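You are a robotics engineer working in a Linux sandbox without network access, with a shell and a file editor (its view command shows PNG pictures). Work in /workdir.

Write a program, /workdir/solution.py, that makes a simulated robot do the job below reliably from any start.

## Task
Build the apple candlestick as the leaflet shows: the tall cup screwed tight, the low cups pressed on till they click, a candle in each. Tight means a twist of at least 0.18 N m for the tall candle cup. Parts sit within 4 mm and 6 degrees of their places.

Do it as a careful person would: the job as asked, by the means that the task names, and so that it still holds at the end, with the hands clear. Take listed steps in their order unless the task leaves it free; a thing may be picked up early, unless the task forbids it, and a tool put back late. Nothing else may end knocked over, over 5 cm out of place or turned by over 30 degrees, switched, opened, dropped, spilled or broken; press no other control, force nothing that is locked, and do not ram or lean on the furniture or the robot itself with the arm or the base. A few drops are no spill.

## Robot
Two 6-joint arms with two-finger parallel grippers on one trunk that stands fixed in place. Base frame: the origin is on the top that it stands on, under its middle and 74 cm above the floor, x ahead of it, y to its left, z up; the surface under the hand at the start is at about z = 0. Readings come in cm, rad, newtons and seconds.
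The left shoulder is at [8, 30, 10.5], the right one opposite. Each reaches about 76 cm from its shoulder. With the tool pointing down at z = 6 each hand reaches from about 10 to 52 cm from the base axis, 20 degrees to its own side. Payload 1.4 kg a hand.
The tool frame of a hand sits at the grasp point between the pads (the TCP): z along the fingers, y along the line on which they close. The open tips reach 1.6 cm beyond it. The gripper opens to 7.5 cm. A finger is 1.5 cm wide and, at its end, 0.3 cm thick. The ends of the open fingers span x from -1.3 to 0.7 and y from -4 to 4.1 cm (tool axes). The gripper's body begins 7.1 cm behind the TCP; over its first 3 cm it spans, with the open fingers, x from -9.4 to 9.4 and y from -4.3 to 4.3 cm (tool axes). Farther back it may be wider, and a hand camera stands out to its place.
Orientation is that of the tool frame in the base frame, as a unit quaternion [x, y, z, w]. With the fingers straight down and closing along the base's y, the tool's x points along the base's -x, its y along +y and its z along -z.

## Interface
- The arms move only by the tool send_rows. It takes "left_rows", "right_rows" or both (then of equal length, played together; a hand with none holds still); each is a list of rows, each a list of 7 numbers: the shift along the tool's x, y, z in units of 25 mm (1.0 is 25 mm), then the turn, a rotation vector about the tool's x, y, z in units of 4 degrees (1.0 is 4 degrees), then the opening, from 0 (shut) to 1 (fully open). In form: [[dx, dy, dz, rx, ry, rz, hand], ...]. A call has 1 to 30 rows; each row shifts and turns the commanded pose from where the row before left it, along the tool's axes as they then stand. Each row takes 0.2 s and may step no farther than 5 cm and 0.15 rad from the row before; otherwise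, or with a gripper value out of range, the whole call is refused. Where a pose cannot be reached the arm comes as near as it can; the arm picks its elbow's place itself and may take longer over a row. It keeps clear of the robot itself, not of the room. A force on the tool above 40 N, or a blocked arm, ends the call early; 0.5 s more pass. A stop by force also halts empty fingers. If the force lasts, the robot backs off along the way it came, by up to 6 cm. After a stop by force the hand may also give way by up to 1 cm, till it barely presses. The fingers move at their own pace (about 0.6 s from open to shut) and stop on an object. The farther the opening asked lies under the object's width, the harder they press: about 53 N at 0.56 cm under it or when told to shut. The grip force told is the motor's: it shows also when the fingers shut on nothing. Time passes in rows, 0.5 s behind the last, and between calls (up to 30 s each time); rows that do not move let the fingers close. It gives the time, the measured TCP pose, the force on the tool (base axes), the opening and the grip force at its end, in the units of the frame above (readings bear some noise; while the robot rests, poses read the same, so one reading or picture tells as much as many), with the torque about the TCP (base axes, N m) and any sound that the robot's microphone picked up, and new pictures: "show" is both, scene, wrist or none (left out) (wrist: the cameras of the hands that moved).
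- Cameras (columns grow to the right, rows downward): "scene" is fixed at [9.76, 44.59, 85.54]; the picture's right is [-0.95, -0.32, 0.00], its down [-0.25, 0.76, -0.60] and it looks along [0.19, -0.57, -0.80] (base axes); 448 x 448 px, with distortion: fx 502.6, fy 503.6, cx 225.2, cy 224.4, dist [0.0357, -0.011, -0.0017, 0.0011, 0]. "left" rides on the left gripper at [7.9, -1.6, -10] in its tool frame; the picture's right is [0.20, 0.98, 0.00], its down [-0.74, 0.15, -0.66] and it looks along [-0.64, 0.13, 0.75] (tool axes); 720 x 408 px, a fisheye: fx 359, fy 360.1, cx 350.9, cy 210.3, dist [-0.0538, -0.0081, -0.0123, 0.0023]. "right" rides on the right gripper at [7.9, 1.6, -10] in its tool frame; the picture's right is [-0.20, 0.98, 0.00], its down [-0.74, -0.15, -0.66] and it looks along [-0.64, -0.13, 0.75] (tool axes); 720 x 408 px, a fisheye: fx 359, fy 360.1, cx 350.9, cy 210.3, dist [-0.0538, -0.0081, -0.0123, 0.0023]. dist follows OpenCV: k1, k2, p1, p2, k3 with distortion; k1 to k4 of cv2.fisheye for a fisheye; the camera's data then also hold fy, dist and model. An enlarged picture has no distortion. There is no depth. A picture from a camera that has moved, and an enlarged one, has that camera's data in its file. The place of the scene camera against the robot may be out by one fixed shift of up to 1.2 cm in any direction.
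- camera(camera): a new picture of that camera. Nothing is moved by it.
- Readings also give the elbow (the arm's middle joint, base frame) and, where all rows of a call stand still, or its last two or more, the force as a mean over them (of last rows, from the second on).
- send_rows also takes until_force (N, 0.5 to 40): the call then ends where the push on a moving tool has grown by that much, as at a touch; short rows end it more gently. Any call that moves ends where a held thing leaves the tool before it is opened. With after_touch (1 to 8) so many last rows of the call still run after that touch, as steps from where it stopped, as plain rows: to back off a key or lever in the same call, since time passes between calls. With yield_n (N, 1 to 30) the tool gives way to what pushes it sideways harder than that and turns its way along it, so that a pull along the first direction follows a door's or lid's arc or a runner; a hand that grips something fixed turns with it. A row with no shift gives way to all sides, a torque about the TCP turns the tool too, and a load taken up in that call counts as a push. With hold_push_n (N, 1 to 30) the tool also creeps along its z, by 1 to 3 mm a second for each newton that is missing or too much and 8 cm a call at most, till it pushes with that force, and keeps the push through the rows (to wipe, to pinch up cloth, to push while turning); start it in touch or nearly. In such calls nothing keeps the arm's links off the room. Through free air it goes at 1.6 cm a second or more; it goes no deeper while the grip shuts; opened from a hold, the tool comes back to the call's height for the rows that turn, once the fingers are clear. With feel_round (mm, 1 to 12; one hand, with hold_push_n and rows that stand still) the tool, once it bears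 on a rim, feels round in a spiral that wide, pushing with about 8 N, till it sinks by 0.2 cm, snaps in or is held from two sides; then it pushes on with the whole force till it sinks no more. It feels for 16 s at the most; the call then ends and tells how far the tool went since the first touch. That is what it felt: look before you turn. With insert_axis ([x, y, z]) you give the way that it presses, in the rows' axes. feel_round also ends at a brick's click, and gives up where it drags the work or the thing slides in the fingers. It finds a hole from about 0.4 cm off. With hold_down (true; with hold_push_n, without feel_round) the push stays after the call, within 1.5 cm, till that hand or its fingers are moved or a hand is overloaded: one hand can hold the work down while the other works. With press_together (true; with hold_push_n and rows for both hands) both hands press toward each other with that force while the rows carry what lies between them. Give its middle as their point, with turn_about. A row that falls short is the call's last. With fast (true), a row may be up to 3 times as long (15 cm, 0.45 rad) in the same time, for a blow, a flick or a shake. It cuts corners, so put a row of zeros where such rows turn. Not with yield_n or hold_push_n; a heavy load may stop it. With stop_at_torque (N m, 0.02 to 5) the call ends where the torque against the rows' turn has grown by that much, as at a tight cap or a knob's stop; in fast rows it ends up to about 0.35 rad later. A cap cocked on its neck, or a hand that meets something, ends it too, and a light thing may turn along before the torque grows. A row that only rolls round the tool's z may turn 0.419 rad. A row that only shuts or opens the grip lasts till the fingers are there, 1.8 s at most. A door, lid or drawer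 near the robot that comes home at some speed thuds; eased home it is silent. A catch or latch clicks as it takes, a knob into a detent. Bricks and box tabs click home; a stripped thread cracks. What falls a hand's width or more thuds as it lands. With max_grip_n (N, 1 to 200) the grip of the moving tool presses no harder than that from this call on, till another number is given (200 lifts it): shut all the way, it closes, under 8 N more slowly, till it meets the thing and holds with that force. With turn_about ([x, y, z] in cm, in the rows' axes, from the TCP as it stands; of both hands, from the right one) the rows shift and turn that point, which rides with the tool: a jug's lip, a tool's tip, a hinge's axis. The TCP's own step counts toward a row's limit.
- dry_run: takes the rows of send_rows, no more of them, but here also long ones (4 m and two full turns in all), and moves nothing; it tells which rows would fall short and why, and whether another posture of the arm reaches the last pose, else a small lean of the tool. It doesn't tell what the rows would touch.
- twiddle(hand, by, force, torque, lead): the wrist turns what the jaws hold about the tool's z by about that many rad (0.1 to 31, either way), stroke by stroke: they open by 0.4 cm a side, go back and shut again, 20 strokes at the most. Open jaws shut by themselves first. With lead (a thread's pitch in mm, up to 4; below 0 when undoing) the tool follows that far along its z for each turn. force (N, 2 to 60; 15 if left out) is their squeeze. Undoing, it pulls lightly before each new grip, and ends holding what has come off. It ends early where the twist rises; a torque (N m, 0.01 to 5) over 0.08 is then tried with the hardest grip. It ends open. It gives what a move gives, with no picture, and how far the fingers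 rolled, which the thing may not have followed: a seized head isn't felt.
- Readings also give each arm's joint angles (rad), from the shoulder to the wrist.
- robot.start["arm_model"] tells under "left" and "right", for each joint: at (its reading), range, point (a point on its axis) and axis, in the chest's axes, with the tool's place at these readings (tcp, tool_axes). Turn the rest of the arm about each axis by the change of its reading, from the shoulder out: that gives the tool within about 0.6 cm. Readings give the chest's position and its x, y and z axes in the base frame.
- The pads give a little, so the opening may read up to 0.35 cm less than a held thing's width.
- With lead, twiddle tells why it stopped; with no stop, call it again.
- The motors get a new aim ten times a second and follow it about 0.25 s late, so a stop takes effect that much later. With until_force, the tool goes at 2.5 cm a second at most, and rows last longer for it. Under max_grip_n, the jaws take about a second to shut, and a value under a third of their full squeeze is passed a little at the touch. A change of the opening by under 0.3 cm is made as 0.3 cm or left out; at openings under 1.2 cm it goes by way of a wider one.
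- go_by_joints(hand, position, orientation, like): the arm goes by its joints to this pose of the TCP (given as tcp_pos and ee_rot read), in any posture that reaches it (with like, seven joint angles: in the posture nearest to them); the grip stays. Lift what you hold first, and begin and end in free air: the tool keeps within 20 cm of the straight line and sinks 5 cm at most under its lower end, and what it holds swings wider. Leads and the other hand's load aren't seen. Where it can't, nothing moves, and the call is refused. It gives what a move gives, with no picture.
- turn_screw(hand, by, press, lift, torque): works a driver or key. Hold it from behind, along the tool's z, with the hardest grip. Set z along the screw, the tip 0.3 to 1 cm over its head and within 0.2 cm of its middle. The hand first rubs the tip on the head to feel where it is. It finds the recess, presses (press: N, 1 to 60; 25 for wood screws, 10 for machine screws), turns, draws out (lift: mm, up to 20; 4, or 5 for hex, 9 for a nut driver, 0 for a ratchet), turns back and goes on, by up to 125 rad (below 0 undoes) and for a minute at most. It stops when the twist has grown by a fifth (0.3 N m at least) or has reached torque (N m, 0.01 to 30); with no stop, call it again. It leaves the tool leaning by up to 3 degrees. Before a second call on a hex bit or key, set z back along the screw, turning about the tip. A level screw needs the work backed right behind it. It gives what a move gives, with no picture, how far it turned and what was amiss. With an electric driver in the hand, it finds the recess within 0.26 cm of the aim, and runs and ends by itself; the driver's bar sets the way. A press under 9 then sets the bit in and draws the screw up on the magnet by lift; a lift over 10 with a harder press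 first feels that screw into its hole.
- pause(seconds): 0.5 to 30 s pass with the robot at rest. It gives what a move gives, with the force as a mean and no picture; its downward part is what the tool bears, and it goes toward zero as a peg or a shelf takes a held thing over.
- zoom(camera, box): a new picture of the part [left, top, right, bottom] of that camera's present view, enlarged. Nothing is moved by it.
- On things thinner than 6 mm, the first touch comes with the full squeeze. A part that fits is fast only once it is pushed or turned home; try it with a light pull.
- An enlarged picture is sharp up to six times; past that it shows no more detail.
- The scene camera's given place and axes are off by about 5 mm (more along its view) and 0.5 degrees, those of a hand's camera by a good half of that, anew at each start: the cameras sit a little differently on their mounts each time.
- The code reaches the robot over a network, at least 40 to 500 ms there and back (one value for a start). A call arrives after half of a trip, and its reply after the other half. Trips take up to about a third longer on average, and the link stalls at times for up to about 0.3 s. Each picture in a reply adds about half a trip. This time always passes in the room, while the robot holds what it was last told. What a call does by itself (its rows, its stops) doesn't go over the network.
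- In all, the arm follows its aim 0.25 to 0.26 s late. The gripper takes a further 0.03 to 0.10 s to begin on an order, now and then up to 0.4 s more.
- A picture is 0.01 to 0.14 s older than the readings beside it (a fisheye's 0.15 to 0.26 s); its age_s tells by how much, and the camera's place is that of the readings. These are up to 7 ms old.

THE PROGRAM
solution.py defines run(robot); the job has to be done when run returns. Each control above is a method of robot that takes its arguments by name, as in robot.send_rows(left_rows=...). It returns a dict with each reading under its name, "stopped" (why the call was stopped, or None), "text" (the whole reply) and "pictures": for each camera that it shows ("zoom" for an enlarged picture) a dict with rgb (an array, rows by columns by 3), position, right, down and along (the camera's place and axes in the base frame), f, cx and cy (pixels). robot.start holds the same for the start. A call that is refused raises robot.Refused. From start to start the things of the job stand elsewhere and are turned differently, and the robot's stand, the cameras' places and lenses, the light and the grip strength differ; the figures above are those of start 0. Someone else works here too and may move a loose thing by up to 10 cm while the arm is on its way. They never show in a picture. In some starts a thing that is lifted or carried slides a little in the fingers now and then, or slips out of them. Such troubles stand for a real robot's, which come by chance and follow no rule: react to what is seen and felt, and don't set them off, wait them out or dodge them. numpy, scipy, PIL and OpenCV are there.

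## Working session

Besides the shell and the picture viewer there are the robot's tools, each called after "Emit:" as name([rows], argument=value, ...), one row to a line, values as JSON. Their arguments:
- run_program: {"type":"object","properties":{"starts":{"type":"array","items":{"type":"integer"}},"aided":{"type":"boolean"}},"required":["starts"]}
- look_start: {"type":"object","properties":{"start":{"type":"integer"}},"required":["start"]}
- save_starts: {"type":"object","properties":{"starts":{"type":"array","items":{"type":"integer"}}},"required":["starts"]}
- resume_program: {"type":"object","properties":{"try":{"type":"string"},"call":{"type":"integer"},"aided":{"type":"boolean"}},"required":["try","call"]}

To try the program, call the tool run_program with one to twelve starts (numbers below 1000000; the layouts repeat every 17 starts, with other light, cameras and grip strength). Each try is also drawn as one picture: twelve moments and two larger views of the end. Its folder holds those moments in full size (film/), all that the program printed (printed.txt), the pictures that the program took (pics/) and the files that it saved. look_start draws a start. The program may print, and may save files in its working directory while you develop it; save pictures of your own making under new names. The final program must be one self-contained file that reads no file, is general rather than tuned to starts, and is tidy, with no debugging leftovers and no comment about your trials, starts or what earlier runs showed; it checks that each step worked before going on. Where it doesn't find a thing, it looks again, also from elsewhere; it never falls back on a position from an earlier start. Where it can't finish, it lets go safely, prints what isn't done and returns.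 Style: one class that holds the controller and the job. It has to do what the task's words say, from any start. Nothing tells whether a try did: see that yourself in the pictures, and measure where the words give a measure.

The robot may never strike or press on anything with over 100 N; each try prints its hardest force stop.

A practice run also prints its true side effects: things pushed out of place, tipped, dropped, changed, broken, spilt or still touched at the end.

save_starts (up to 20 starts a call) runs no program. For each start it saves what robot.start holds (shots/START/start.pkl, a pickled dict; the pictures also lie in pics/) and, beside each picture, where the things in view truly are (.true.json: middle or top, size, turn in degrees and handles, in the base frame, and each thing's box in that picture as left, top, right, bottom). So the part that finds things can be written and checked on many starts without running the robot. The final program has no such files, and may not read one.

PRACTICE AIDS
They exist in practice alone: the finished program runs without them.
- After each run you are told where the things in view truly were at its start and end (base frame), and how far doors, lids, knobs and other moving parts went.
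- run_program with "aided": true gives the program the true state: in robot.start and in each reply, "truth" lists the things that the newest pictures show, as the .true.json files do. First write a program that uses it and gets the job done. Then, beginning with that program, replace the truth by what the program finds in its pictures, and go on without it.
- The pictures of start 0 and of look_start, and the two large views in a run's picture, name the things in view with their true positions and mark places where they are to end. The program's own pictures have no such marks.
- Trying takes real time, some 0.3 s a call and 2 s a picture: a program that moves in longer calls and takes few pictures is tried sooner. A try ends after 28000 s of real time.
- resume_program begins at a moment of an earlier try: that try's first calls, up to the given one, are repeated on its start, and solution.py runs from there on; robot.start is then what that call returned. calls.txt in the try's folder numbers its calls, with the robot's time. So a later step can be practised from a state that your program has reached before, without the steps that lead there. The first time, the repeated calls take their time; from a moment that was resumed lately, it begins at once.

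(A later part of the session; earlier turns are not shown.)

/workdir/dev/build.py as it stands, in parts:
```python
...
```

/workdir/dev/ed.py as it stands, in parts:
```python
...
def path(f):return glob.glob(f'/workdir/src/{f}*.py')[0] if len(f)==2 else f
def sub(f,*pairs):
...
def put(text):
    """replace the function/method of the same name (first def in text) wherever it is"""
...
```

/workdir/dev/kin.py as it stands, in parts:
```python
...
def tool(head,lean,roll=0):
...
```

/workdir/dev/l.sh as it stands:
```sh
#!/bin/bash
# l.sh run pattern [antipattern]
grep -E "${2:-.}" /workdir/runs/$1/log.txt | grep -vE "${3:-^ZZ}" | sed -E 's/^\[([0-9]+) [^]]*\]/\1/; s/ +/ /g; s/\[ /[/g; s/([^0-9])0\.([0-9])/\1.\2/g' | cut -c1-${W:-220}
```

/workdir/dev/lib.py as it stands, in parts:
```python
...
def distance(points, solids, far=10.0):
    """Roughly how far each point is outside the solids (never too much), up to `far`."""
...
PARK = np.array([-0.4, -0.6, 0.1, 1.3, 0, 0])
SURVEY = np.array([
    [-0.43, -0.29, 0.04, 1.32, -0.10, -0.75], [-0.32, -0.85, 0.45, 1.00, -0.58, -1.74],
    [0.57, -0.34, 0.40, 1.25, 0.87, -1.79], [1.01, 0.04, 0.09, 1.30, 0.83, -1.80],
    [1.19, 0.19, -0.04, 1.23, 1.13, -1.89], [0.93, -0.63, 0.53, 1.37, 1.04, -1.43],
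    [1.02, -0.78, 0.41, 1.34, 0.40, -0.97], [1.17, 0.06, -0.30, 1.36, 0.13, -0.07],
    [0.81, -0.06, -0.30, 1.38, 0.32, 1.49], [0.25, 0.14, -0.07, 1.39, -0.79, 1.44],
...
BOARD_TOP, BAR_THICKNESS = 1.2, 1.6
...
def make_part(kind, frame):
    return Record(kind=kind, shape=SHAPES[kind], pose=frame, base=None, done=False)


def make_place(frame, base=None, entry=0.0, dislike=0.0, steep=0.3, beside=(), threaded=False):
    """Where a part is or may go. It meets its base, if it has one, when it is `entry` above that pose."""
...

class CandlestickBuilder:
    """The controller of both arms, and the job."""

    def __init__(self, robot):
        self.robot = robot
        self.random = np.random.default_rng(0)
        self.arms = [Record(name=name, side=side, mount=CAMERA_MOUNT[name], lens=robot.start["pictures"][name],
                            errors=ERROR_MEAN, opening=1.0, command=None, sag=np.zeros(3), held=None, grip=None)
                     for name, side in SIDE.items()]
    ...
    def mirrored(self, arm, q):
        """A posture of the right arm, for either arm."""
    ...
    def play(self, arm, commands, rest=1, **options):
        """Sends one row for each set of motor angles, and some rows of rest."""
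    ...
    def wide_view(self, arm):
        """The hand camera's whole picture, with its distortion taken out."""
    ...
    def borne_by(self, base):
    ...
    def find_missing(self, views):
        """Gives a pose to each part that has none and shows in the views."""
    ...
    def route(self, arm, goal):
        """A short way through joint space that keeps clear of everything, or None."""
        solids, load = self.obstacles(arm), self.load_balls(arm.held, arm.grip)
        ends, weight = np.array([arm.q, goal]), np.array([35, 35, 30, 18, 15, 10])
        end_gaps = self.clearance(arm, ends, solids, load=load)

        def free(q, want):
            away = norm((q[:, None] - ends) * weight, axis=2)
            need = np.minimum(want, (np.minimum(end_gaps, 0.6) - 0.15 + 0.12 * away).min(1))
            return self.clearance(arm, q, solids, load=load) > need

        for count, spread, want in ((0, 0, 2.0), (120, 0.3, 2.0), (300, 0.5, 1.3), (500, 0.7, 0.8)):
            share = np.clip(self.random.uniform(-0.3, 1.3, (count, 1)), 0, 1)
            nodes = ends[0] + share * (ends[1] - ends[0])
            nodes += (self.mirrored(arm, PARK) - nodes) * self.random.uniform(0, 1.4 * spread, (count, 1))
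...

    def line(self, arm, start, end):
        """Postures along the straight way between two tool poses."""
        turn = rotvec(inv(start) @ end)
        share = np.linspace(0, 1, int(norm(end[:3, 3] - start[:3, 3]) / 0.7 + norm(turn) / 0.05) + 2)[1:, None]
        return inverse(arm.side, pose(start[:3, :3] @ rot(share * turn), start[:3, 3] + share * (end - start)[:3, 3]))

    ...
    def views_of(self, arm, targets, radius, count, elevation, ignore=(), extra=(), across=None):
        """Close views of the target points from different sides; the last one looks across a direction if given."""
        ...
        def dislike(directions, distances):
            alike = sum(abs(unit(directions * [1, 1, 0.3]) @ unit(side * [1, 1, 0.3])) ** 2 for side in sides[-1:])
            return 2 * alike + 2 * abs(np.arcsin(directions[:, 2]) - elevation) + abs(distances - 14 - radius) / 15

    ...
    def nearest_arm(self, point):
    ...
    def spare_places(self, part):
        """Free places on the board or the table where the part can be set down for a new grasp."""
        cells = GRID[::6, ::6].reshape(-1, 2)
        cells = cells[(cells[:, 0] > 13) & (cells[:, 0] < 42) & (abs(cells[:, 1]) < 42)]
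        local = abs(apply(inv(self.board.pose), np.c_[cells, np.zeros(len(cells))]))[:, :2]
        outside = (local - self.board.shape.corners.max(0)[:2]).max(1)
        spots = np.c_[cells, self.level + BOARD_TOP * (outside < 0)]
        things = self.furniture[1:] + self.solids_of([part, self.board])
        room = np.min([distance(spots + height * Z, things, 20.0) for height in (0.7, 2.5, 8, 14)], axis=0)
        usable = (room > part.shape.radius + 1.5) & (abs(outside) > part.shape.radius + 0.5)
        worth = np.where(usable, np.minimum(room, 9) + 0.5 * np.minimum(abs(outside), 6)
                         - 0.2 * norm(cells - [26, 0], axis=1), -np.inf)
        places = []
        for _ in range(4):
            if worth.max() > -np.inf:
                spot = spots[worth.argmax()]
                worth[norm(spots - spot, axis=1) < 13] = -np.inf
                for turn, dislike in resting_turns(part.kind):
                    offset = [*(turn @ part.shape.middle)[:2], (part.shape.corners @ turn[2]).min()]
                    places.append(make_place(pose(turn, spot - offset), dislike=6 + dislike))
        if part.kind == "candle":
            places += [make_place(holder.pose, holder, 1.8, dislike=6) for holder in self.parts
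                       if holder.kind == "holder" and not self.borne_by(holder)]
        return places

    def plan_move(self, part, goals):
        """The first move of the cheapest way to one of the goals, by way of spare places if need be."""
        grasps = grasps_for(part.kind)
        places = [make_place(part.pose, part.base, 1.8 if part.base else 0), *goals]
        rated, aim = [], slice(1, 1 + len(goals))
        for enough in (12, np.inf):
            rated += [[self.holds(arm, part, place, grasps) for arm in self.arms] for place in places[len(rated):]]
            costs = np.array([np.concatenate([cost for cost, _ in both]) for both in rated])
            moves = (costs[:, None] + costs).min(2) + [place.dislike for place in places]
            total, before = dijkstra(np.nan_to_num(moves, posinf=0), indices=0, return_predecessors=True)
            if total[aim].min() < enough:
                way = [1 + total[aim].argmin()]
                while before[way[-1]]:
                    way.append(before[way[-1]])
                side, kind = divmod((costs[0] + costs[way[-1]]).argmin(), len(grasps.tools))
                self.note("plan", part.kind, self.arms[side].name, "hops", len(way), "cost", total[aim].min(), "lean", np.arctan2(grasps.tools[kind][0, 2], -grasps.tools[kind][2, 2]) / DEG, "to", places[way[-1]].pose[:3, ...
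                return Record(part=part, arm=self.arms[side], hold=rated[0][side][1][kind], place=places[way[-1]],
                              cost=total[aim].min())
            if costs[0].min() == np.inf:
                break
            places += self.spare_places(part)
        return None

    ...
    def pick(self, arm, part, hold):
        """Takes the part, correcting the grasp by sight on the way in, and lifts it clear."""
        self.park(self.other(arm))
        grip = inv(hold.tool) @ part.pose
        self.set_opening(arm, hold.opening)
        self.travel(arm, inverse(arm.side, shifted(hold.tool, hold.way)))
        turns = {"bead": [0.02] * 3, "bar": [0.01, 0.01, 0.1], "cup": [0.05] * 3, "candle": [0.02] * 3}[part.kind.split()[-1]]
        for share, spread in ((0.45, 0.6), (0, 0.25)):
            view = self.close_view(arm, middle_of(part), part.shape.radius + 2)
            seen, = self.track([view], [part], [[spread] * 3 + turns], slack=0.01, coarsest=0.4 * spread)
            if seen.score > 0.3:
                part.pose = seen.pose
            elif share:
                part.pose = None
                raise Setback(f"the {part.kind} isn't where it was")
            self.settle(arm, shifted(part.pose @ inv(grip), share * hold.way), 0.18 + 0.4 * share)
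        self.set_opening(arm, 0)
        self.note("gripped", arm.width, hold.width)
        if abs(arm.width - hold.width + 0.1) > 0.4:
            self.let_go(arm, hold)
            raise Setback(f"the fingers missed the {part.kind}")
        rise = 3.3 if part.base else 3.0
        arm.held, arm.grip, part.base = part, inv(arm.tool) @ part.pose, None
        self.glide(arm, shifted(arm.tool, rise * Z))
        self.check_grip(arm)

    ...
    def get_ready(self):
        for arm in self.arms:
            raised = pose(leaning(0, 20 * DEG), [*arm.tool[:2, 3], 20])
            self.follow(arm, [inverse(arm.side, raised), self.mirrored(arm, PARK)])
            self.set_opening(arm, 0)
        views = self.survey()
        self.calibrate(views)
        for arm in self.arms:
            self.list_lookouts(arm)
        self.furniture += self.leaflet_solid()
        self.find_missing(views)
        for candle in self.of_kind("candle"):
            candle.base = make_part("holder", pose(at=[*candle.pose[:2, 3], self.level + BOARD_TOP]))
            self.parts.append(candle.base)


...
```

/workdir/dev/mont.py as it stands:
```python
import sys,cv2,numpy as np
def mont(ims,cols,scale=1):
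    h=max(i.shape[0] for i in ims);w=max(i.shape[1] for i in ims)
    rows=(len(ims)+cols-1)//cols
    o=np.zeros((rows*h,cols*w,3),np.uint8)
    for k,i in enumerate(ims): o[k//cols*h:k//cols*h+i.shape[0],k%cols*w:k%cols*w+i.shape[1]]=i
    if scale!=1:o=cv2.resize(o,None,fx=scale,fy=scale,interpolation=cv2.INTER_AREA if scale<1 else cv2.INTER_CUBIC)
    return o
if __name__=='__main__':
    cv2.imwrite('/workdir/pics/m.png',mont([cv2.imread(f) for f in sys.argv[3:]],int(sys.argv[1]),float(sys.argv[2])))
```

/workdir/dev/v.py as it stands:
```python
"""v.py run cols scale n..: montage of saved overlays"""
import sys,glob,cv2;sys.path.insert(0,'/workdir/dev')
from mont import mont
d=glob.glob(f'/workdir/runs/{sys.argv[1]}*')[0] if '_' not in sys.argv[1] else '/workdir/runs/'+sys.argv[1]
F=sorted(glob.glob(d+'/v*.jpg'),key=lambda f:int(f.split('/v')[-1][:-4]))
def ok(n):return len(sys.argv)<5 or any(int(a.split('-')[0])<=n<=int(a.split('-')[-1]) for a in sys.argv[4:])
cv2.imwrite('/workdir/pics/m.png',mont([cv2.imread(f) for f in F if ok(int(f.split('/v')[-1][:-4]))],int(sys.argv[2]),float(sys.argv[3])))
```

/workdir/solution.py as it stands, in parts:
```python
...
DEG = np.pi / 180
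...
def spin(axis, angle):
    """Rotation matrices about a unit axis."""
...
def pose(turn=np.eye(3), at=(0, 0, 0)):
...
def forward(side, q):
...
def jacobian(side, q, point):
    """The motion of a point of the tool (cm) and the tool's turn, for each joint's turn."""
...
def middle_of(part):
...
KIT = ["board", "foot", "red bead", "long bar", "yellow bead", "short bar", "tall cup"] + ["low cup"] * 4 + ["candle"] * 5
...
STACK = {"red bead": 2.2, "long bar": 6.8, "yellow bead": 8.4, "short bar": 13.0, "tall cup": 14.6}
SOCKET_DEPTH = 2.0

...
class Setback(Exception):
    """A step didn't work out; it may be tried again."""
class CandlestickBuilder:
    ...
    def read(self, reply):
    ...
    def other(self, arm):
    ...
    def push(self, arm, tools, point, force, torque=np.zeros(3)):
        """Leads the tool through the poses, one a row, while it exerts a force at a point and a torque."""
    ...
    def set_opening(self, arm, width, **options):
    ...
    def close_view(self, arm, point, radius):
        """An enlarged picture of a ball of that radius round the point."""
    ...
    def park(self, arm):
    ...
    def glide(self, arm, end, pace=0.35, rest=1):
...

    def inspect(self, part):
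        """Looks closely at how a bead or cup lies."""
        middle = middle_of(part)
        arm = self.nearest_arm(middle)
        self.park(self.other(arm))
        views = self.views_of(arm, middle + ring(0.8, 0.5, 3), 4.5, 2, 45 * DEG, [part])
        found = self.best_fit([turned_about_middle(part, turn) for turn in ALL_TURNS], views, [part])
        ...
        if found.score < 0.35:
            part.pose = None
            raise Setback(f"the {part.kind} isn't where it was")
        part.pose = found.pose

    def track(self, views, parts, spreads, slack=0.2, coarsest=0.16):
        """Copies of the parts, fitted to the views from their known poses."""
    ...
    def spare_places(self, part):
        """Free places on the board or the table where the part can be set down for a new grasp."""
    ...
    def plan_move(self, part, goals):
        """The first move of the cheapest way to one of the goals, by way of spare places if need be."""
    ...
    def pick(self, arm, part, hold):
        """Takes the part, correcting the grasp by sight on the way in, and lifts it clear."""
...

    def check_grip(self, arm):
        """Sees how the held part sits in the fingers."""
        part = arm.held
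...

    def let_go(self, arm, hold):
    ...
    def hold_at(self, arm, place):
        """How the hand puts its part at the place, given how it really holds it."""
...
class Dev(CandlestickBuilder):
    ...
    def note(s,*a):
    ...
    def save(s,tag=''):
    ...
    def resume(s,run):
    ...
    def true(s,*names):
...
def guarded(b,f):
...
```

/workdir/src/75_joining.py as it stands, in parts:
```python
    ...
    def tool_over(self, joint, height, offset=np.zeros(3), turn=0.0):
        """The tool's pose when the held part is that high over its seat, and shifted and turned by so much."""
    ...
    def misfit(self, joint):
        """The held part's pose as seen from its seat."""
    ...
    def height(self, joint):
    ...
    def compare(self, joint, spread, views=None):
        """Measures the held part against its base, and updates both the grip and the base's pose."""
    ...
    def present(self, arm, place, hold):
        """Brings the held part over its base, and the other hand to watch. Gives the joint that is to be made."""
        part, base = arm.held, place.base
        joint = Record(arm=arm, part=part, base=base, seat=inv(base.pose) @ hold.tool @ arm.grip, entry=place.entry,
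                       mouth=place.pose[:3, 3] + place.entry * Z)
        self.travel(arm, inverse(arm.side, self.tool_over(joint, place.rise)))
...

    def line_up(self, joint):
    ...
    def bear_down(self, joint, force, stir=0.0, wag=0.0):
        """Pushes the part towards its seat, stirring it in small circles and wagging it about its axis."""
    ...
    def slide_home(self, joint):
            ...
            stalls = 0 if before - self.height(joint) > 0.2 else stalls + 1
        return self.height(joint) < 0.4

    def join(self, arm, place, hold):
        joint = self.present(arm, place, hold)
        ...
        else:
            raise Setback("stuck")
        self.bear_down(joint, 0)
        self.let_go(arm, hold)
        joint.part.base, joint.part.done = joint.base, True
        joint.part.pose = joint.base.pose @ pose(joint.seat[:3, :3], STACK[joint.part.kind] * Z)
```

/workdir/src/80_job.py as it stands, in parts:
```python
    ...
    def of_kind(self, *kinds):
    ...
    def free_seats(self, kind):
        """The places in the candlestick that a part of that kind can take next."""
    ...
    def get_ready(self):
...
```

Emit:
resume_program(try="016_start1", call=265, aided=true)

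```text
start 1: the program ran to its end; ended at 1131 s after 140 calls; force stops 0; side effects: stake top is still touched; picture: runs/017_start1/film.png
truly, at the start (base frame, cm): candlestick foot middle [38.0, -3.0, 9.1], turned -90.0 degrees; red apple bead middle [27.8, 24.4, 3.5], turned 93.0 degrees; long candle arm middle [44.5, 17.0, 2.5], turned -90.0 degrees; yellow apple bead middle [23.2, 10.9, 3.5], turned -153.0 degrees; short candle arm middle [37.5, 17.0, 2.5], turned -90.0 degrees; short candle middle [38.5, -17.0, 6.2], turned -90.0 degrees; short candle middle [38.5, -22.5, 6.2], turned -90.0 degrees; short candle middle [38.5, -28.0, 6.2], turned -94.0 degrees; short candle middle [44.5, -19.7, 6.2], turned -90.0 degrees; short candle middle [44.5, -25.2, 6.2], turned -90.0 degrees; tall candle cup middle [24.6, -30.9, 2.9], turned 57.0 degrees; low candle cup middle [33.0, -14.5, 2.9], turned -90.0 degrees; low candle cup middle [33.0, -21.5, 2.9], turned -90.0 degrees; low candle cup middle [26.8, -17.2, 2.9], turned -54.0 degrees; low candle cup middle [25.9, -8.3, 2.9], turned 136.0 degrees; candlestick work board middle [36.0, -3.0, 1.5], turned -90.0 degrees
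truly, at the end (base frame, cm): candlestick foot middle [37.4, -3.0, 9.1], turned -102.0 degrees; red apple bead middle [37.4, -3.0, 5.7], turned 56.0 degrees; long candle arm middle [37.4, -3.0, 9.2], turned -100.0 degrees; yellow apple bead middle [37.5, -2.9, 11.9], turned 168.0 degrees; short candle arm middle [37.4, -3.0, 15.4], turned -13.0 degrees; short candle middle [38.5, -17.0, 6.2], turned -90.0 degrees; short candle middle [38.5, -22.5, 6.2], turned -90.0 degrees; short candle middle [38.5, -28.1, 6.2], turned -94.0 degrees; short candle middle [44.5, -19.7, 6.2], turned -90.0 degrees; tall candle cup middle [37.4, -3.0, 18.3], turned -127.0 degrees; low candle cup middle [33.0, -14.5, 2.9], turned -90.0 degrees; low candle cup middle [33.0, -21.5, 2.9], turned -90.0 degrees; low candle cup middle [26.8, -17.2, 2.9], turned -54.0 degrees; low candle cup middle [25.9, -8.3, 2.9], turned 136.0 degrees; candlestick work board middle [36.0, -3.0, 1.5], turned -90.0 degrees; candlestick leaflet middle [64.2, -6.0, 13.3], turned -97.0 degrees
```

```bash
cd /workdir && dev/l.sh 017_start1 "turn" | head -13; echo; dev/l.sh 017_start1 "turn| T |SAVED" | tail -42
```

```text
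266 turn 0 105 .88 [.24 .05 .25] [1.4 -.8 -.4] [-.15 .09 .02]
271 turn 1 210 .62 [.22 -.03 .13] [1.3 -1.1 .7] [-.07 .08 .01]
276 turn 2 315 .47 [.23 .07 .11] [.9 -1.1 .1] [-.14 -.08 .04]
281 turn 3 420 .62 [.23 -.01 .11] [.1 -.5 .3] [-.22 -.21 .08]
286 turn 4 525 .30 [.17 .02 .03] [.4 -1.9 -.3] [-.1 -.26 .04]
291 turn 5 630 .37 [.2 .02 -.05] [1.1 -.7 -.1] [-.21 -.02 .05]
296 turn 6 735 .26 [.24 .09 -.19] [1.7 -.2 .3] [-.21 .07 .06]
301 turn 7 840 .47 [.2 .01 -.15] [.9 .5 .9] [-.24 .09 -0. ]
306 turn 8 945 .27 [.2 .13 -.16] [.6 -.8 -.4] [-.12 -.19 .02]
311 turn 9 1050 .37 [.2 .03 -.3 ] [.4 -.3 0. ] [-.17 0. .02]
316 turn 10 1155 .43 [.22 .07 -.3 ] [-.6 -1.2 .2] [-.16 .04 .03]
321 turn 11 1260 -.08 [.22 .06 -.38] [-.2 -1.2 .5] [-.22 -.18 .04]
326 turn 12 1267 .12 [.14 .12 -.4 ] [.4 1.1 .8] [-.09 -.05 -.01]

361 T (-90.00 9.10) (-1.00 15.50) (15.00 18.40)
362 turn 13 1379 .23 [.09 .16 -.4 ] [1. 0. .8] [-.25 -.08 .06]
363 T (-90.00 9.10) (-1.00 15.50) (8.00 18.40)
364 turn 13 1386 .24 [.11 .15 -.41] [.3 .6 .8] [-.1 -.1 .04]
365 T (-90.00 9.10) (-1.00 15.50) (1.00 18.40)
366 turn 13 1393 .29 [.11 .14 -.41] [2.2 .7 .2] [-.27 .06 .05]
367 T (-90.00 9.10) (-1.00 15.50) (-6.00 18.40)
368 turn 13 1400 .32 [.11 .14 -.42] [1.6 -.2 2. ] [-.3 .09 .07]
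369 T (-90.00 9.10) (-1.00 15.50) (-13.00 18.40)
370 turn 13 1407 .12 [.1 .12 -.43] [-.5 -.4 1.2] [.04 -.26 -0. ]
371 T (-90.00 9.10) (-1.00 15.50) (-20.00 18.40)
372 turn 13 1414 .46 [.07 .08 -.42] [.6 1.1 -.7] [-.24 -.07 .05]
373 T (-90.00 9.10) (-1.00 15.50) (-27.00 18.40)
374 turn 13 1421 .10 [.1 .13 -.46] [2.1 1.7 -2.4] [-.32 .11 .01]
375 T (-90.00 9.10) (-1.00 15.50) (-34.00 18.40)
376 turn 13 1428 .55 [.08 .12 -.47] [.2 -.7 -.3] [-.03 -.17 .09]
377 T (-90.00 9.10) (-1.00 15.50) (-41.00 18.40)
378 turn 13 1435 .57 [.08 .16 -.48] [1.7 .8 .2] [-.35 .17 .03]
379 T (-90.00 9.10) (-1.00 15.50) (-48.00 18.40)
380 turn 13 1442 .42 [.1 .12 -.48] [.1 -.4 .2] [-.15 -.23 .04]
381 T (-90.00 9.10) (-1.00 15.50) (-55.00 18.40)
382 turn 13 1449 .80 [.12 .09 -.48] [.6 -.2 -.8] [-.17 .07 .06]
383 T (-90.00 9.10) (-1.00 15.40) (-61.00 18.30)
384 turn 13 1456 .57 [.14 .13 -.47] [.3 .1 .4] [-.13 -.17 .03]
385 T (-90.00 9.10) (-1.00 15.40) (-69.00 18.30)
386 turn 13 1463 .35 [.14 .1 -.48] [.6 -.6 -.7] [-.09 .04 .04]
387 T (-90.00 9.10) (-1.00 15.40) (-76.00 18.30)
388 turn 13 1470 .17 [.15 .06 -.51] [.2 -1.7 .5] [-.06 -.12 .08]
389 T (-90.00 9.10) (-1.00 15.40) (-83.00 18.30)
393 SAVED shut
394 turn 14 1477 .74 [.29 .16 -.47] [1.9 .2 -1. ] [.07 .13 .1 ]
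395 T (-90.00 9.10) (-2.00 15.40) (-94.00 18.30)
396 turn 14 1484 .77 [.28 .13 -.46] [.3 -.6 .4] [-.03 -.02 .22]
397 T (-90.00 9.10) (-2.00 15.40) (-101.00 18.30)
398 turn 14 1491 1.08 [.24 .09 -.47] [1.5 .3 2.1] [.06 .04 .23]
399 T (-90.00 9.10) (-2.00 15.40) (-107.00 18.30)
400 turn 14 1498 1.00 [.18 .14 -.47] [.7 1.3 1.2] [-.12 .1 .34]
401 T (-92.00 9.10) (-4.00 15.40) (-114.00 18.30)
402 turn 14 1505 1.38 [.17 .38 -.47] [.6 -.6 .9] [-.01 .03 .36]
403 T (-97.00 9.10) (-8.00 15.40) (-121.00 18.30)
404 turn 14 1512 2.28 [.23 .58 -.49] [-.6 -.2 1.4] [-.09 -.01 .42]
405 T (-102.00 9.10) (-13.00 15.40) (-127.00 18.30)
```

```bash
cd /workdir; cat > /tmp/e.py <<'EOF'
import sys;sys.path.insert(0,'dev')
from ed import *
s=open('src/75_joining.py').read()
s=s[:s.index('    def join(')]+'''    def catch(self, joint, depth):
        """Stirs a cup under a light push till it has sunk that far onto its pin. Tells whether it did."""
        for effort in (2, 0), (2.5, 0.12), (3, 0.22), (3, 0.3):
            self.bear_down(joint, *effort)
            if self.height(joint) < joint.entry - depth - 0.1:
                break
        self.compare(joint, 0.15)
        return self.height(joint) < joint.entry - depth and norm(self.misfit(joint)[:2, 3]) < 0.4

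    def press_home(self, joint):
        """Presses a cup onto its peg, harder and harder. Tells whether it clicked."""
        self.heard = ""
        for force in range(5, 36, 3) if self.catch(joint, 0.2) else []:
            self.bear_down(joint, force)
            if "click" in self.heard or norm(self.misfit(joint)[:2, 3]) > 0.7:
                break
        self.bear_down(joint, 0)
        return "click" in self.heard

    def twist(self, joint):
        """The torque with which the held part resists being turned clockwise."""
        arm = joint.arm
        read_at = forward(arm.side, arm.motors)[:3, 3]
        loads = np.r_[arm.force / 100, arm.torque] @ jacobian(arm.side, arm.motors, read_at)
        return np.linalg.solve(jacobian(arm.side, arm.q, joint.part.pose[:3, 3]).T, loads)[5]

    def screw_home(self, joint):
        """Turns the cup down its thread, stroke by stroke; a push keeps the foot from turning along.

        Tells whether it got tight.
        """
        if not self.catch(joint, 0.4):
            return False
        arm, start = joint.arm, self.height(joint)
        angle, total, twists, rise = 0.0, 0.0, [], np.zeros(2)

        def swing(first, last, force):
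            turns = np.linspace(first, last, int(abs(last - first) / (4 * DEG)) + 2)[1:]
            tools = self.tool_over(joint, start - PITCH * total / (2 * np.pi), turn=-turns)
            self.push(arm, tools, joint.part.pose[:3, 3], -force * Z)

        while rise.min() < TIGHT and total < 2 * np.pi * joint.entry / PITCH:
            if angle > joint.hold.stroke - DEG:
                swing(angle, angle, 0)
                arm.held = None
                self.set_opening(arm, joint.hold.width + 1.2)
                swing(angle, 0, 0)
                self.set_opening(arm, 0)
                arm.held, angle = joint.part, 0.0
                self.check_hold(arm)
            step = min((4 if rise[-1] > 0.08 else 15) * DEG, joint.hold.stroke - angle)
            swing(angle, angle + step, 6)
            angle, total = angle + step, total + step
            twists.append(self.twist(joint))
            rise = np.r_[rise[-1], twists[-1] - np.median(twists + [0] * 3)]
            self.note("turn", round(total / DEG), twists[-1], rise[-1], self.misfit(joint)[:3, 3], arm.force)
        swing(angle, angle, 0)
        joint.hold.way = spin(Z, -angle) @ joint.hold.way
        return rise.min() >= TIGHT

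    def join(self, arm, place, hold):
        """Fits the held part to its place in the candlestick and lets go of it."""
        joint, part = self.present(arm, place, hold), arm.held
        bring_home = {"tall cup": self.screw_home, "low cup": self.press_home}.get(part.kind, self.slide_home)
        for _ in range(3):
            self.line_up(joint)
            if bring_home(joint):
                break
        else:
            self.glide(arm, self.tool_over(joint, place.rise))
            raise Setback(f"the {part.kind} didn't go home")
        part.base, part.done, arm.held = joint.base, True, None
        part.pose = joint.base.pose @ pose(joint.seat[:3, :3], [*joint.seat[:2, 3], STACK.get(part.kind, joint.seat[2, 3])])
        self.let_go(arm, hold)
        self.note("after"); self.track([self.close_view(self.other(arm), joint.mouth, 7)], [part, joint.base], [[.3] * 3 + [.05] * 3] * 2); self.true(part.kind.split()[0], "foot")
'''
s=s.replace('''        return self.height(joint) < 0.4
''','''        self.bear_down(joint, 0)
        return self.height(joint) < 0.4
''').replace('joint = Record(arm=arm, part=part, base=base, seat=inv(base.pose) @ hold.tool @ arm.grip, entry=place.entry,\n                       ','joint = Record(arm=arm, part=part, base=base, hold=hold, seat=inv(base.pose) @ hold.tool @ arm.grip,\n                       entry=place.entry, ')
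open('src/75_joining.py','w').write(s)
sub('20','SOCKET_DEPTH = 2.0','SOCKET_DEPTH, PITCH = 2.0, 0.125\nTIGHT = 0.28  # the 0.18 N m that are asked for, and a margin for the reading')
sub('70','''    def check_grip(''','''    def check_hold(self, arm):
        """Gives the held part up for lost if the fingers have shut on nothing."""
        if arm.held and arm.width < 0.7:
            part, arm.held = arm.held, None
            self.lose(part)

    def check_grip(''','''                part.pose = None
                raise Setback(f"the {part.kind} isn't where it was")
''','''                self.lose(part)
''')
sub('62','''            part.pose = None
            raise Setback(f"the {part.kind} isn't where it was")
''','''            self.lose(part)
''','''    def inspect(''','''    def lose(self, part):
        part.last_seen, part.pose, part.base, part.done = middle_of(part), None, None, False
        raise Setback(f"the {part.kind} isn't where it was")

    def inspect(''')
s=open('src/80_job.py').read()
open('src/80_job.py','w').write(s+'''
    def fetch(self, kind):
        """Picks up the handiest part of that kind. Gives the move that is planned for it."""
        seats = self.free_seats(kind)
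        moves = [self.plan_move(part, seats) for part in self.of_kind(kind) if not part.done and part.pose is not None]
        move = min(filter(None, moves), key=lambda each: each.cost, default=None)
        if move and ("bead" in kind or "cup" in kind):
            self.inspect(move.part)
            move = self.plan_move(move.part, seats)
        if not move:
            raise Setback(f"no {kind} is within reach")
        self.pick(move.arm, move.part, move.hold)
        return move

    def deliver(self, move):
        """Takes the held part to its planned place, or to a spare one if its grip doesn't suit that."""
        arm, place = move.arm, move.place
        _, hold = self.hold_at(arm, place)
        if not hold:
            options = [(*self.hold_at(arm, spare), spare) for spare in self.spare_places(arm.held)]
            _, hold, place = min(options, key=lambda option: option[0] + option[2].dislike)
        if not hold:
            raise Setback(f"there is no place for the {arm.held.kind}")
        (self.join if place.base else self.set_down)(arm, place, hold)

    def add(self, kind):
        """Adds a part of that kind to the candlestick. Tells whether that worked."""
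        move = None
        for _ in range(4):
            try:
                if not (move and move.arm.held):
                    move = self.fetch(kind)
                self.deliver(move)
            except Setback as setback:
                self.note("SETBACK", setback)
                return False
            if move and move.part.done:
                return True
        return False

    def build(self):
        for count, kind in enumerate(KIT[2:]):
            if sum(part.done for part in self.parts) <= count:
                self.note("next"); self.save(kind)
                if not self.add(kind):
                    break
            for arm in self.arms:
                self.park(arm)
''')
EOF
python3 /tmp/e.py; cat > dev/go.py <<'EOF'

def run(robot):
    b=Dev(robot)
    def job():
        if robot.start['clock']>1:b.resume(RUN)
        else:b.get_ready()
        b.build()
    guarded(b,job)
EOF
cat > dev/mk.sh <<'EOF'
#!/bin/bash
# mk.sh RUN : dev build that resumes from states of RUN when resumed
cd /workdir; (echo "RUN='$1'"; cat dev/go.py) > /tmp/go.py; python3 dev/build.py /tmp/go.py; python3 dev/build.py lib; python3 -m pyflakes solution.py 2>/dev/null | head
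EOF
chmod +x dev/mk.sh; dev/mk.sh 015
```

```text
(no output)
```

Emit:
resume_program(try="015_start8", call=222, aided=true)

```text
start 8: the program ran to its end; ended at 697 s after 17 calls; force stops 0; side effects: none; picture: runs/018_start8/film.png
truly, at the start (base frame, cm): candlestick foot middle [38.0, -3.0, 9.1], turned -90.0 degrees; red apple bead middle [25.0, 19.5, 3.5], turned -115.0 degrees; long candle arm middle [44.5, 17.0, 2.5], turned -90.0 degrees; yellow apple bead middle [28.5, 12.0, 3.5], turned -90.0 degrees; short candle arm middle [37.5, 17.0, 2.5], turned -90.0 degrees; short candle middle [38.5, -17.0, 6.2], turned -90.0 degrees; short candle middle [38.5, -22.5, 6.2], turned -90.0 degrees; short candle middle [38.5, -27.9, 6.2], turned -90.0 degrees; short candle middle [44.5, -19.7, 6.2], turned -90.0 degrees; short candle middle [44.5, -25.2, 6.2], turned -90.0 degrees; tall candle cup middle [25.0, -5.6, 2.9], turned -38.0 degrees; low candle cup middle [33.0, -14.5, 2.9], turned -90.0 degrees; low candle cup middle [33.0, -21.5, 2.9], turned -90.0 degrees; low candle cup middle [27.2, 4.8, 2.9], turned -150.0 degrees; low candle cup middle [20.9, -23.2, 1.7], turned 9.0 degrees; candlestick work board middle [36.0, -3.0, 1.5], turned -90.0 degrees
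truly, at the end (base frame, cm): candlestick foot middle [38.0, -3.0, 9.1], turned -90.0 degrees; red apple bead middle [37.9, -3.0, 5.7], turned 2.0 degrees; long candle arm middle [38.0, -3.0, 9.3], turned -90.0 degrees; yellow apple bead middle [38.0, -3.0, 11.9], turned -101.0 degrees; short candle arm middle [37.9, -3.0, 15.5], turned 0.0 degrees; short candle middle [38.5, -17.0, 6.2], turned -90.0 degrees; short candle middle [38.5, -22.5, 6.2], turned -90.0 degrees; short candle middle [44.5, -19.7, 6.2], turned -90.0 degrees; tall candle cup middle [22.3, -6.9, 2.5], turned -22.0 degrees; low candle cup middle [33.0, -14.5, 2.9], turned -90.0 degrees; low candle cup middle [27.2, 4.8, 2.9], turned -150.0 degrees; low candle cup middle [20.9, -23.2, 1.7], turned 9.0 degrees; candlestick work board middle [36.0, -3.0, 1.5], turned -90.0 degrees; candlestick leaflet middle [62.3, -7.7, 13.3], turned -93.0 degrees
```

```bash
cd /workdir && dev/l.sh 018_start8 && python3 dev/v.py 018_start8 5 0.4
```

```text
222 resumed /workdir/runs/015_start8/s222.pkl .03
222 next
222 SAVED tall cup
222 plan tall cup right hops 1 cost 4.49 lean 65.00 to [38.08 -2.43 15.23]
228 inspect tall cup [.7 .78] [-.05 -.05 .3 ] tilt 74.53
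228 plan tall cup right hops 1 cost 4.52 lean 65.00 to [38.08 -2.43 15.23]
232 track (tall cup [.76] [162] [-.04 .02 -.03] [-.5 .39 .44])
233 settle [-.07 .06 .13]
234 track (tall cup [.75] [162] [.09 -.1 -.01] [.63 1.03 .03])
235 settle [-.09 -.02 .01]
236 gripped 2.46 2.70
238 track (tall cup [.71] [108] [-.07 -.13 -.01] [-.42 -1.9 -.43])
239 TEXT stopped in row 14 (right hand): the held thing left the tool; the commanded pose is now the measured one
239 SETBACK the right arm stopped short: stopped in row 14 (right hand): the held thing left the tool; the commanded pose is now the measured one
```

View /workdir/pics/m.png

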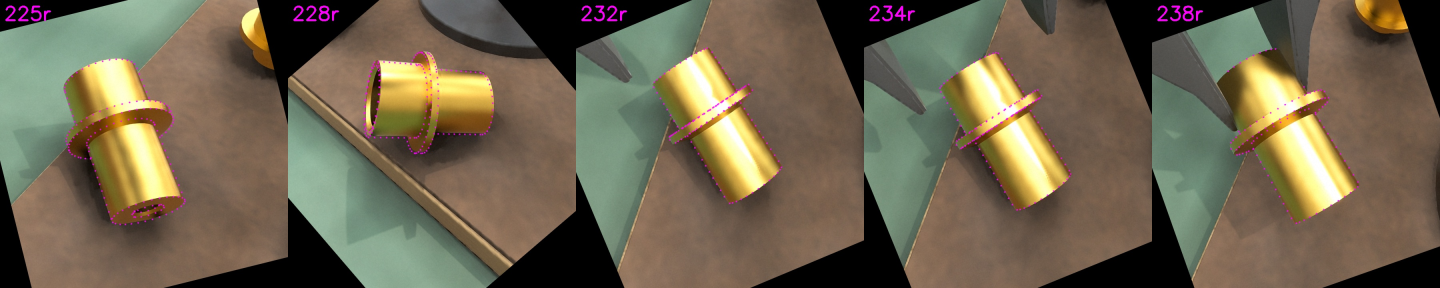

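```bash
cd /workdir && cat > /tmp/e.py <<'EOF'
import sys;sys.path.insert(0,'dev')
from ed import *
sub('20','pose=frame, base=None, done=False)','pose=frame, last_pose=None, base=None, done=False)')
put('''
    def lose(self, part):
        part.last_pose, part.pose, part.base, part.done = part.pose, None, None, False
        raise Setback(f"the {part.kind} isn't where it was")
''')
sub('62','for side in sides[-1:])','for side in sides[1 - count:])')
put('''
    def survey(self, move):
        """Wide views of the whole table from both hands."""
        views = []
        for arm in self.arms:
            self.set_opening(arm, 0)
            for q in SURVEY:
                with suppress(Setback):
                    move(arm, self.mirrored(arm, q), rest=3)
                    views.append(self.wide_view(arm))
            with suppress(Setback):
                move(arm, self.mirrored(arm, PARK))
        return views

    def look_for(self, kind):
        """Looks for a missing part: where it is likeliest to be, then over the whole table, then spot by spot."""
        missing = [part for part in self.of_kind(kind) if part.pose is None]
        traces = [part.last_pose for part in missing] + [part.pose for part in self.of_kind("candle")] + [pose(at=30 * X)]
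        likeliest = next(frame for frame in traces if frame is not None)[:2, 3]
        spots = sorted(product((10, 28, 46), range(-40, 41, 20)), key=lambda spot: norm(spot - likeliest))
        for spot in [likeliest, None, *spots]:
            if spot is None:
                self.park_both()
                views = self.survey(self.travel)
            else:
                arm = self.nearest_arm(spot)
                self.park(self.other(arm))
                views = self.views_of(arm, np.array([[*spot, 2.5]]), 14, 5, 55 * DEG, self.parts)
            if len(views) > 1:
                self.find_missing(views)
            if any(part.pose is not None for part in missing):
                return
        raise Impasse(f"a {kind} can't be found")
''')
sub('80','''            self.set_opening(arm, 0)
        views = self.survey()''','''        views = self.survey(self.follow)''','''        for candle in self.of_kind("candle"):
            candle.base = make_part("holder", pose(at=[*candle.pose[:2, 3], self.level + BOARD_TOP]))
            self.parts.append(candle.base)
''','''        self.parts += [make_part("holder", pose(at=[*candle.pose[:2, 3], self.level + BOARD_TOP]))
                       for candle in self.of_kind("candle") if candle.pose is not None and candle.pose[2, 2] > 0.9]
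''')
sub('40','''class CandlestickBuilder:''','''class Impasse(Exception):
    """The job can't be finished."""


class CandlestickBuilder:''')
sub('60','''    def line(self''','''    def park_both(self):
        for arm in sorted(self.arms, key=lambda each: each.tool[0, 3]):
            self.park(arm)

    def line(self''','''        def free(q, want):''','''        if end_gaps[1] < -0.3:
            return None

        def free(q, want):''','''load=load)

        if end_gaps''','''load=load)
        if end_gaps''')
sub('65','''for holder in self.parts
                       if holder.kind == "holder" and not self.borne_by(holder)]''','''for holder in self.of_kind("holder")
                       if distance(holder.pose[None, :3, 3] + 3.5 * Z, things)[0] > 1]''',
'''        places = [make_place(part.pose, part.base, 1.8 if part.base else 0), *goals]''',
'''        holder = next((each for each in self.of_kind("holder") if norm((each.pose - part.pose)[:3, 3]) < 1.5), None)
        places = [make_place(part.pose, holder, 1.8), *goals]''',
'''            moves = (costs''','''            costs += self.random.uniform(0, 0.5 * self.setbacks, costs.shape[1])
            moves = (costs''')
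sub('40','''        self.heard = ""
''','''        self.heard = ""
        self.setbacks = 0
''')
sub('70','''        rise = 3.3 if part.base else 3.0
''','','rise * Z))\n        self.check_grip','3.2 * Z))\n        self.check_grip')
put('''
    def fetch(self, kind):
        """Picks up the handiest part of that kind. Gives the move that is planned for it."""
        seats, loose = self.free_seats(kind), [part for part in self.of_kind(kind) if not part.done]
        while not (moves := list(filter(None, [self.plan_move(part, seats) for part in loose if part.pose is not None]))):
            if all(part.pose is not None for part in loose):
                self.lose(loose[0])
            self.look_for(kind)
        move = min(moves, key=lambda each: each.cost)
        if "bead" in kind or "cup" in kind:
            self.inspect(move.part)
            move = self.plan_move(move.part, seats)
        if not move:
            raise Setback(f"the {kind} can't be grasped")
        self.pick(move.arm, move.part, move.hold)
        return move
''')
put('''
    def add(self, kind):
        """Adds a part of that kind to the candlestick, going on from where things are after each setback."""
        self.setbacks, self.move = 0, None
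        for _ in range(10):
            try:
                if self.move and self.move.arm.held:
                    self.play(self.move.arm, [], rest=4)
                    self.check_hold(self.move.arm)
                    self.check_grip(self.move.arm)
                else:
                    self.fetch(kind)
                self.deliver(self.move)
                if self.move.part.done:
                    return
            except Setback as setback:
                self.note("SETBACK", setback)
                self.setbacks += 1
        raise Impasse(f"the {kind} wouldn't go on")
''')
sub('80','''        self.pick(move.arm, move.part, move.hold)
        return move
''','''        self.move = move
        self.pick(move.arm, move.part, move.hold)
''',' Gives the move that is planned for it.','')
put('''
    def build(self):
        for count, kind in enumerate(KIT[2:]):
            if sum(part.done for part in self.parts) <= count:
                self.note("next"); self.save(kind)
                self.add(kind)
                self.park_both()
''')
sub('75','part.base, part.done, arm.held = joint.base, True, None','part.base, part.done, arm.held = joint.base, joint.base.kind != "holder", None')
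EOF
python3 /tmp/e.py; dev/mk.sh 015
```

```text
(no output)
```

Emit:
resume_program(try="015_start8", call=222, aided=true)

```text
start 8: the program ran to its end; ended at 1376 s after 336 calls; force stops 0; side effects: stake cup3 is still touched; picture: runs/019_start8/film.png
truly, at the start (base frame, cm): candlestick foot middle [38.0, -3.0, 9.1], turned -90.0 degrees; red apple bead middle [25.0, 19.5, 3.5], turned -115.0 degrees; long candle arm middle [44.5, 17.0, 2.5], turned -90.0 degrees; yellow apple bead middle [28.5, 12.0, 3.5], turned -90.0 degrees; short candle arm middle [37.5, 17.0, 2.5], turned -90.0 degrees; short candle middle [38.5, -17.0, 6.2], turned -90.0 degrees; short candle middle [38.5, -22.5, 6.2], turned -90.0 degrees; short candle middle [38.5, -27.9, 6.2], turned -90.0 degrees; short candle middle [44.5, -19.7, 6.2], turned -90.0 degrees; short candle middle [44.5, -25.2, 6.2], turned -90.0 degrees; tall candle cup middle [25.0, -5.6, 2.9], turned -38.0 degrees; low candle cup middle [33.0, -14.5, 2.9], turned -90.0 degrees; low candle cup middle [33.0, -21.5, 2.9], turned -90.0 degrees; low candle cup middle [27.2, 4.8, 2.9], turned -150.0 degrees; low candle cup middle [20.9, -23.2, 1.7], turned 9.0 degrees; candlestick work board middle [36.0, -3.0, 1.5], turned -90.0 degrees
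truly, at the end (base frame, cm): candlestick foot middle [37.3, -3.8, 9.1], turned -80.0 degrees; red apple bead middle [37.2, -3.8, 5.7], turned 12.0 degrees; long candle arm middle [37.2, -3.8, 9.2], turned -81.0 degrees; yellow apple bead middle [37.2, -3.9, 11.9], turned -92.0 degrees; short candle arm middle [37.2, -3.9, 15.4], turned 9.0 degrees; short candle middle [38.5, -17.0, 6.2], turned -90.0 degrees; short candle middle [38.5, -22.5, 6.2], turned -90.0 degrees; short candle middle [38.5, -28.1, 6.2], turned -90.0 degrees; short candle middle [44.5, -19.7, 6.2], turned -90.0 degrees; short candle middle [44.5, -25.2, 6.2], turned -90.0 degrees; tall candle cup middle [37.3, -3.8, 18.3], turned -104.0 degrees; low candle cup middle [33.0, -14.5, 2.9], turned -90.0 degrees; low candle cup middle [33.0, -21.5, 2.9], turned -90.0 degrees; low candle cup middle [43.4, -2.9, 17.5], turned -154.0 degrees; low candle cup middle [20.9, -23.2, 1.7], turned 9.0 degrees; candlestick work board middle [36.0, -3.0, 1.5], turned -90.0 degrees
Traceback (most recent call last):
  File "solution.py", line 1768, in guarded
    try:f()
        ~^^
  File "solution.py", line 1780, in job
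    b.build()
    ~~~~~~~^^
  File "solution.py", line 1686, in build
    self.add(kind)
    ~~~~~~~~^^^^^^
  File "solution.py", line 1680, in add
    raise Impasse(f"the {kind} wouldn't go on")
<run_path>.Impasse: the low cup wouldn't go on
```

```bash
cd /workdir && dev/l.sh 019_start8 "turn " | awk '{printf "%s ", $4} END{print ""}'; dev/l.sh 019_start8 "turn " | tail -9;  W=170 dev/l.sh 019_start8 . "settle|turn |^ " | tail -n +11 | grep -v "^2.* track" | head -64
```

```text
.13 .14 .06 .04 .04 -.01 -.00 .03 -.03 .02 .00 .04 .01 .02 -.01 .01 .03 .07 .02 .06 -.01 -.03 -.02 .06 .03 .04 .00 .02 .03 -.01 .07 .05 .07 .03 .03 -.04 .01 .09 .03 .02 .01 -.07 -.07 -.01 .07 .06 .06 -.06 .03 -.01 .01 .06 -.01 .10 .03 .02 .03 -.00 .07 .04 .04 .03 .05 .03 -.00 .03 .06 .01 .04 .01 -.03 .03 .02 .04 .03 .06 -.02 .02 .01 .08 .00 .01 -.00 -.03 -.04 -.01 .06 .02 -.00 .01 -.01 .01 .01 .07 .06 .01 .04 .03 .15 .30 .07 .17 .13 .17 .10 .40 .55 
421 turn 1455 .15 .13 [.21 .06 -.4 ] [.5 -.8 5.1]
422 turn 1459 .30 .28 [.21 .08 -.39] [2.5 -.4 4.2]
423 turn 1463 .07 .04 [.2 .1 -.41] [3. -.2 5.3]
424 turn 1470 .17 .15 [.18 .14 -.43] [2.2 -.4 5.2]
429 turn 1474 .13 .10 [.05 .08 -.51] [1. -2.1 7. ]
430 turn 1478 .17 .15 [-.01 .12 -.49] [1.2 .4 5.7]
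431 turn 1482 .10 .08 [.04 .06 -.49] [.2 -1.1 5.9]
432 turn 1497 .40 .38 [.11 .11 -.46] [.6 -1.2 7.1]
433 turn 1501 .55 .52 [.13 .19 -.48] [1.4 -1. 6.5]
249 seen [.14 .44 .76] [1.38 1.39 -2.73]
255 seen [-.06 -.2 .63] [.6 .53 -.46]
260 seen [-.1 .1 .5] [.81 .81 -.14]
266 seen [-.03 .22 .3 ] [.8 .6 -.07]
267 touch [.1 -.03 .19] [-.4 -.6 -2.1]
268 bear 2 0 [-.27 .01 -.66] [.59 1.24 -.3 ] [.5 -.2 .3]
270 seen [-.01 .02 -.62] [-.04 -.13 -.26]
436 after
437 track (tall cup [.68] [172] [-.13 .2 .06] [.15 -.2 .2 ]) (foot [.74] [17] [-.04 .07 -.03] [.78 .02 .12])
437 TRUE (candlestick foot (37.80 -3.10 9.10) -93.00 0) (tall candle cup (37.80 -3.10 18.30) -117.00 0)
440 next
440 SAVED low cup
440 plan low cup right hops 1 cost 2.78 lean 40.00 to [44.52 -2.69 15.22]
440 plan low cup left hops 1 cost 3.08 lean 45.00 to [44.52 -2.69 15.22]
440 plan low cup right hops 1 cost 2.90 lean 40.00 to [44.52 -2.69 15.22]
440 plan low cup right hops 1 cost 2.86 lean 40.00 to [44.52 -2.69 15.22]
446 inspect low cup [.86 .84] [-.09 .08 0. ] tilt .75
446 plan low cup right hops 1 cost 2.73 lean 40.00 to [44.52 -2.69 15.22]
451 track (low cup [.73] [184] [-.1 -.08 -.04] [.09 -.08 -.14])
453 track (low cup [.7] [167] [.1 -.01 -.03] [-.16 -.1 .12])
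455 gripped 2.44 2.70
457 track (low cup [.76] [110] [.02 .07 .01] [-1.09 -.67 -.41])
466 track (low cup [.72 .74 .74] [50 88 90] [-.17 -.01 .03] [.33 .19 2.48]) (short bar [0. .39 .49] [0 88 101] [-.35 .01 -.1 ] [-.01 -.33 -3.66])
466 seen [.19 -.17 .94] [.86 -.74 5.89]
470 track (low cup [.67 .76] [64 90] [.01 -.02 0. ] [.29 -.1 .06]) (short bar [.33 .48] [37 100] [-0. .06 -0. ] [-0. -.01 -.09])
470 seen [.01 -.02 .45] [.06 -.2 .02]
471 touch [.02 .04 -.54] [.1 -.6 -.5]
472 bear 2 0 [.03 .01 -.78] [-.33 -0. -.02] [.5 .4 4.4]
474 track (low cup [.36 .69] [15 96] [.07 .03 -.01] [.02 .08 -.01]) (short bar [.34 .42] [47 78] [0. -.02 -.07] [-.02 .13 -.98])
474 seen [.06 -.16 -.71] [-.38 .03 .95]
475 bear 5 .00 [.02 -.14 -.8 ] [-.58 -.22 -.17] [-1.2 -.8 4.9]
476 bear 8 .00 [.21 -.18 -.88] [-.42 -.13 0. ] [.6 .8 9. ]
477 bear 11 .00 [.06 -.05 -.93] [-.16 -.16 -.06] [0. .3 12.7]
478 bear 14 .00 [.15 .03 -1.03] [.18 -.26 -.02] [.9 -.3 14.8]
479 bear 17 .00 [.12 .1 -1.19] [.08 -.16 -.14] [-.4 -.1 18.2]
480 TEXT heard: snap
480 bear 20 .00 [.16 .2 -1.42] [.43 .04 -.05] [-1.2 .6 21.6]
481 bear 23 .00 [.17 .16 -1.93] [1.09 -.19 -.08] [-.6 .9 23.5]
482 bear 26 .00 [.13 .18 -2. ] [.21 .18 .24] [.1 1.6 27.1]
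483 bear 29 .00 [.14 .21 -2.08] [.58 .1 .39] [-2.6 -.8 27.9]
484 bear 32 .00 [.14 .23 -2.13] [.78 .2 .31] [-2.6 .1 33.2]
485 bear 35 .00 [.14 .25 -2.2 ] [.61 .28 .33] [-1.9 .4 38.3]
486 bear 0 .00 [-.07 -.27 -.89] [-2.11 1.03 .03] [-2. -1.6 2.8]
492 track (low cup [.4 .65] [27 95] [.02 0. .01] [.46 -1.73 .08]) (short bar [.34 .36] [46 73] [.01 -.05 .09] [.02 .03 -.15])
492 seen [.06 -.18 -.8 ] [.02 -.06 -.56]
498 track (low cup [.5 .65] [28 94] [.07 .01 -0. ] [.34 -2.05 .03]) (short bar [.31 .42] [45 72] [-.01 -0. .04] [-0. .02 -.05])
498 seen [.07 -.18 -.81] [-.12 -0. -.56]
504 track (low cup [.64 .67] [32 92] [.01 0. .01] [.19 -2.27 .05]) (short bar [.33 .43] [42 71] [.01 -.04 -.03] [-.01 .04 -.07])
504 seen [.06 -.16 -.82] [-.14 -.15 -.84]
505 touch [.13 -.14 -.89] [-1.8 -2.4 -6.3]
506 bear 2 0 [.28 -.28 -.93] [-.61 -.15 .51] [1.5 1.3 3.7]
508 track (low cup [.56 .65] [27 94] [.05 -.02 -.02] [-.19 -.13 .1 ]) (short bar [.28 .41] [45 76] [-.08 .12 -.12] [-.01 .02 .51])
508 seen [.06 -.18 -.82] [-.55 .08 .1 ]
509 bear 5 .00 [.01 -.12 -.88] [-.36 .04 -.19] [-1.7 -.8 3.8]
510 bear 8 .00 [-0. -.11 -.94] [-.28 -.04 -.08] [-.8 -1.3 8.3]
511 bear 11 .00 [-.01 -.06 -1.02] [-.11 -.2 -.23] [.4 .3 14.2]
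512 bear 14 .00 [.19 -.03 -1.06] [-.4 .03 .06] [.8 .6 15.2]
513 bear 17 .00 [.07 .05 -1.16] [.14 -.06 -.08] [-1.9 -1.5 16.3]
514 bear 20 .00 [.12 .17 -1.38] [.4 -.09 -.14] [-.8 -.5 21.7]
515 bear 23 .00 [.06 .17 -1.68] [.28 -.02 .01] [-.7 .8 24.7]
516 bear 26 .00 [.08 .15 -1.94] [.53 -.02 -.06] [-1.6 -.2 28.1]
517 bear 29 .00 [.12 .17 -2. ] [.12 .05 .03] [.3 .6 30.1]
518 bear 32 .00 [.04 .17 -2.09] [.31 .15 -.04] [-3.7 -1.5 31.2]
519 bear 35 .00 [.05 .18 -2.14] [.48 .08 -.06] [-2. -.8 37.7]
```

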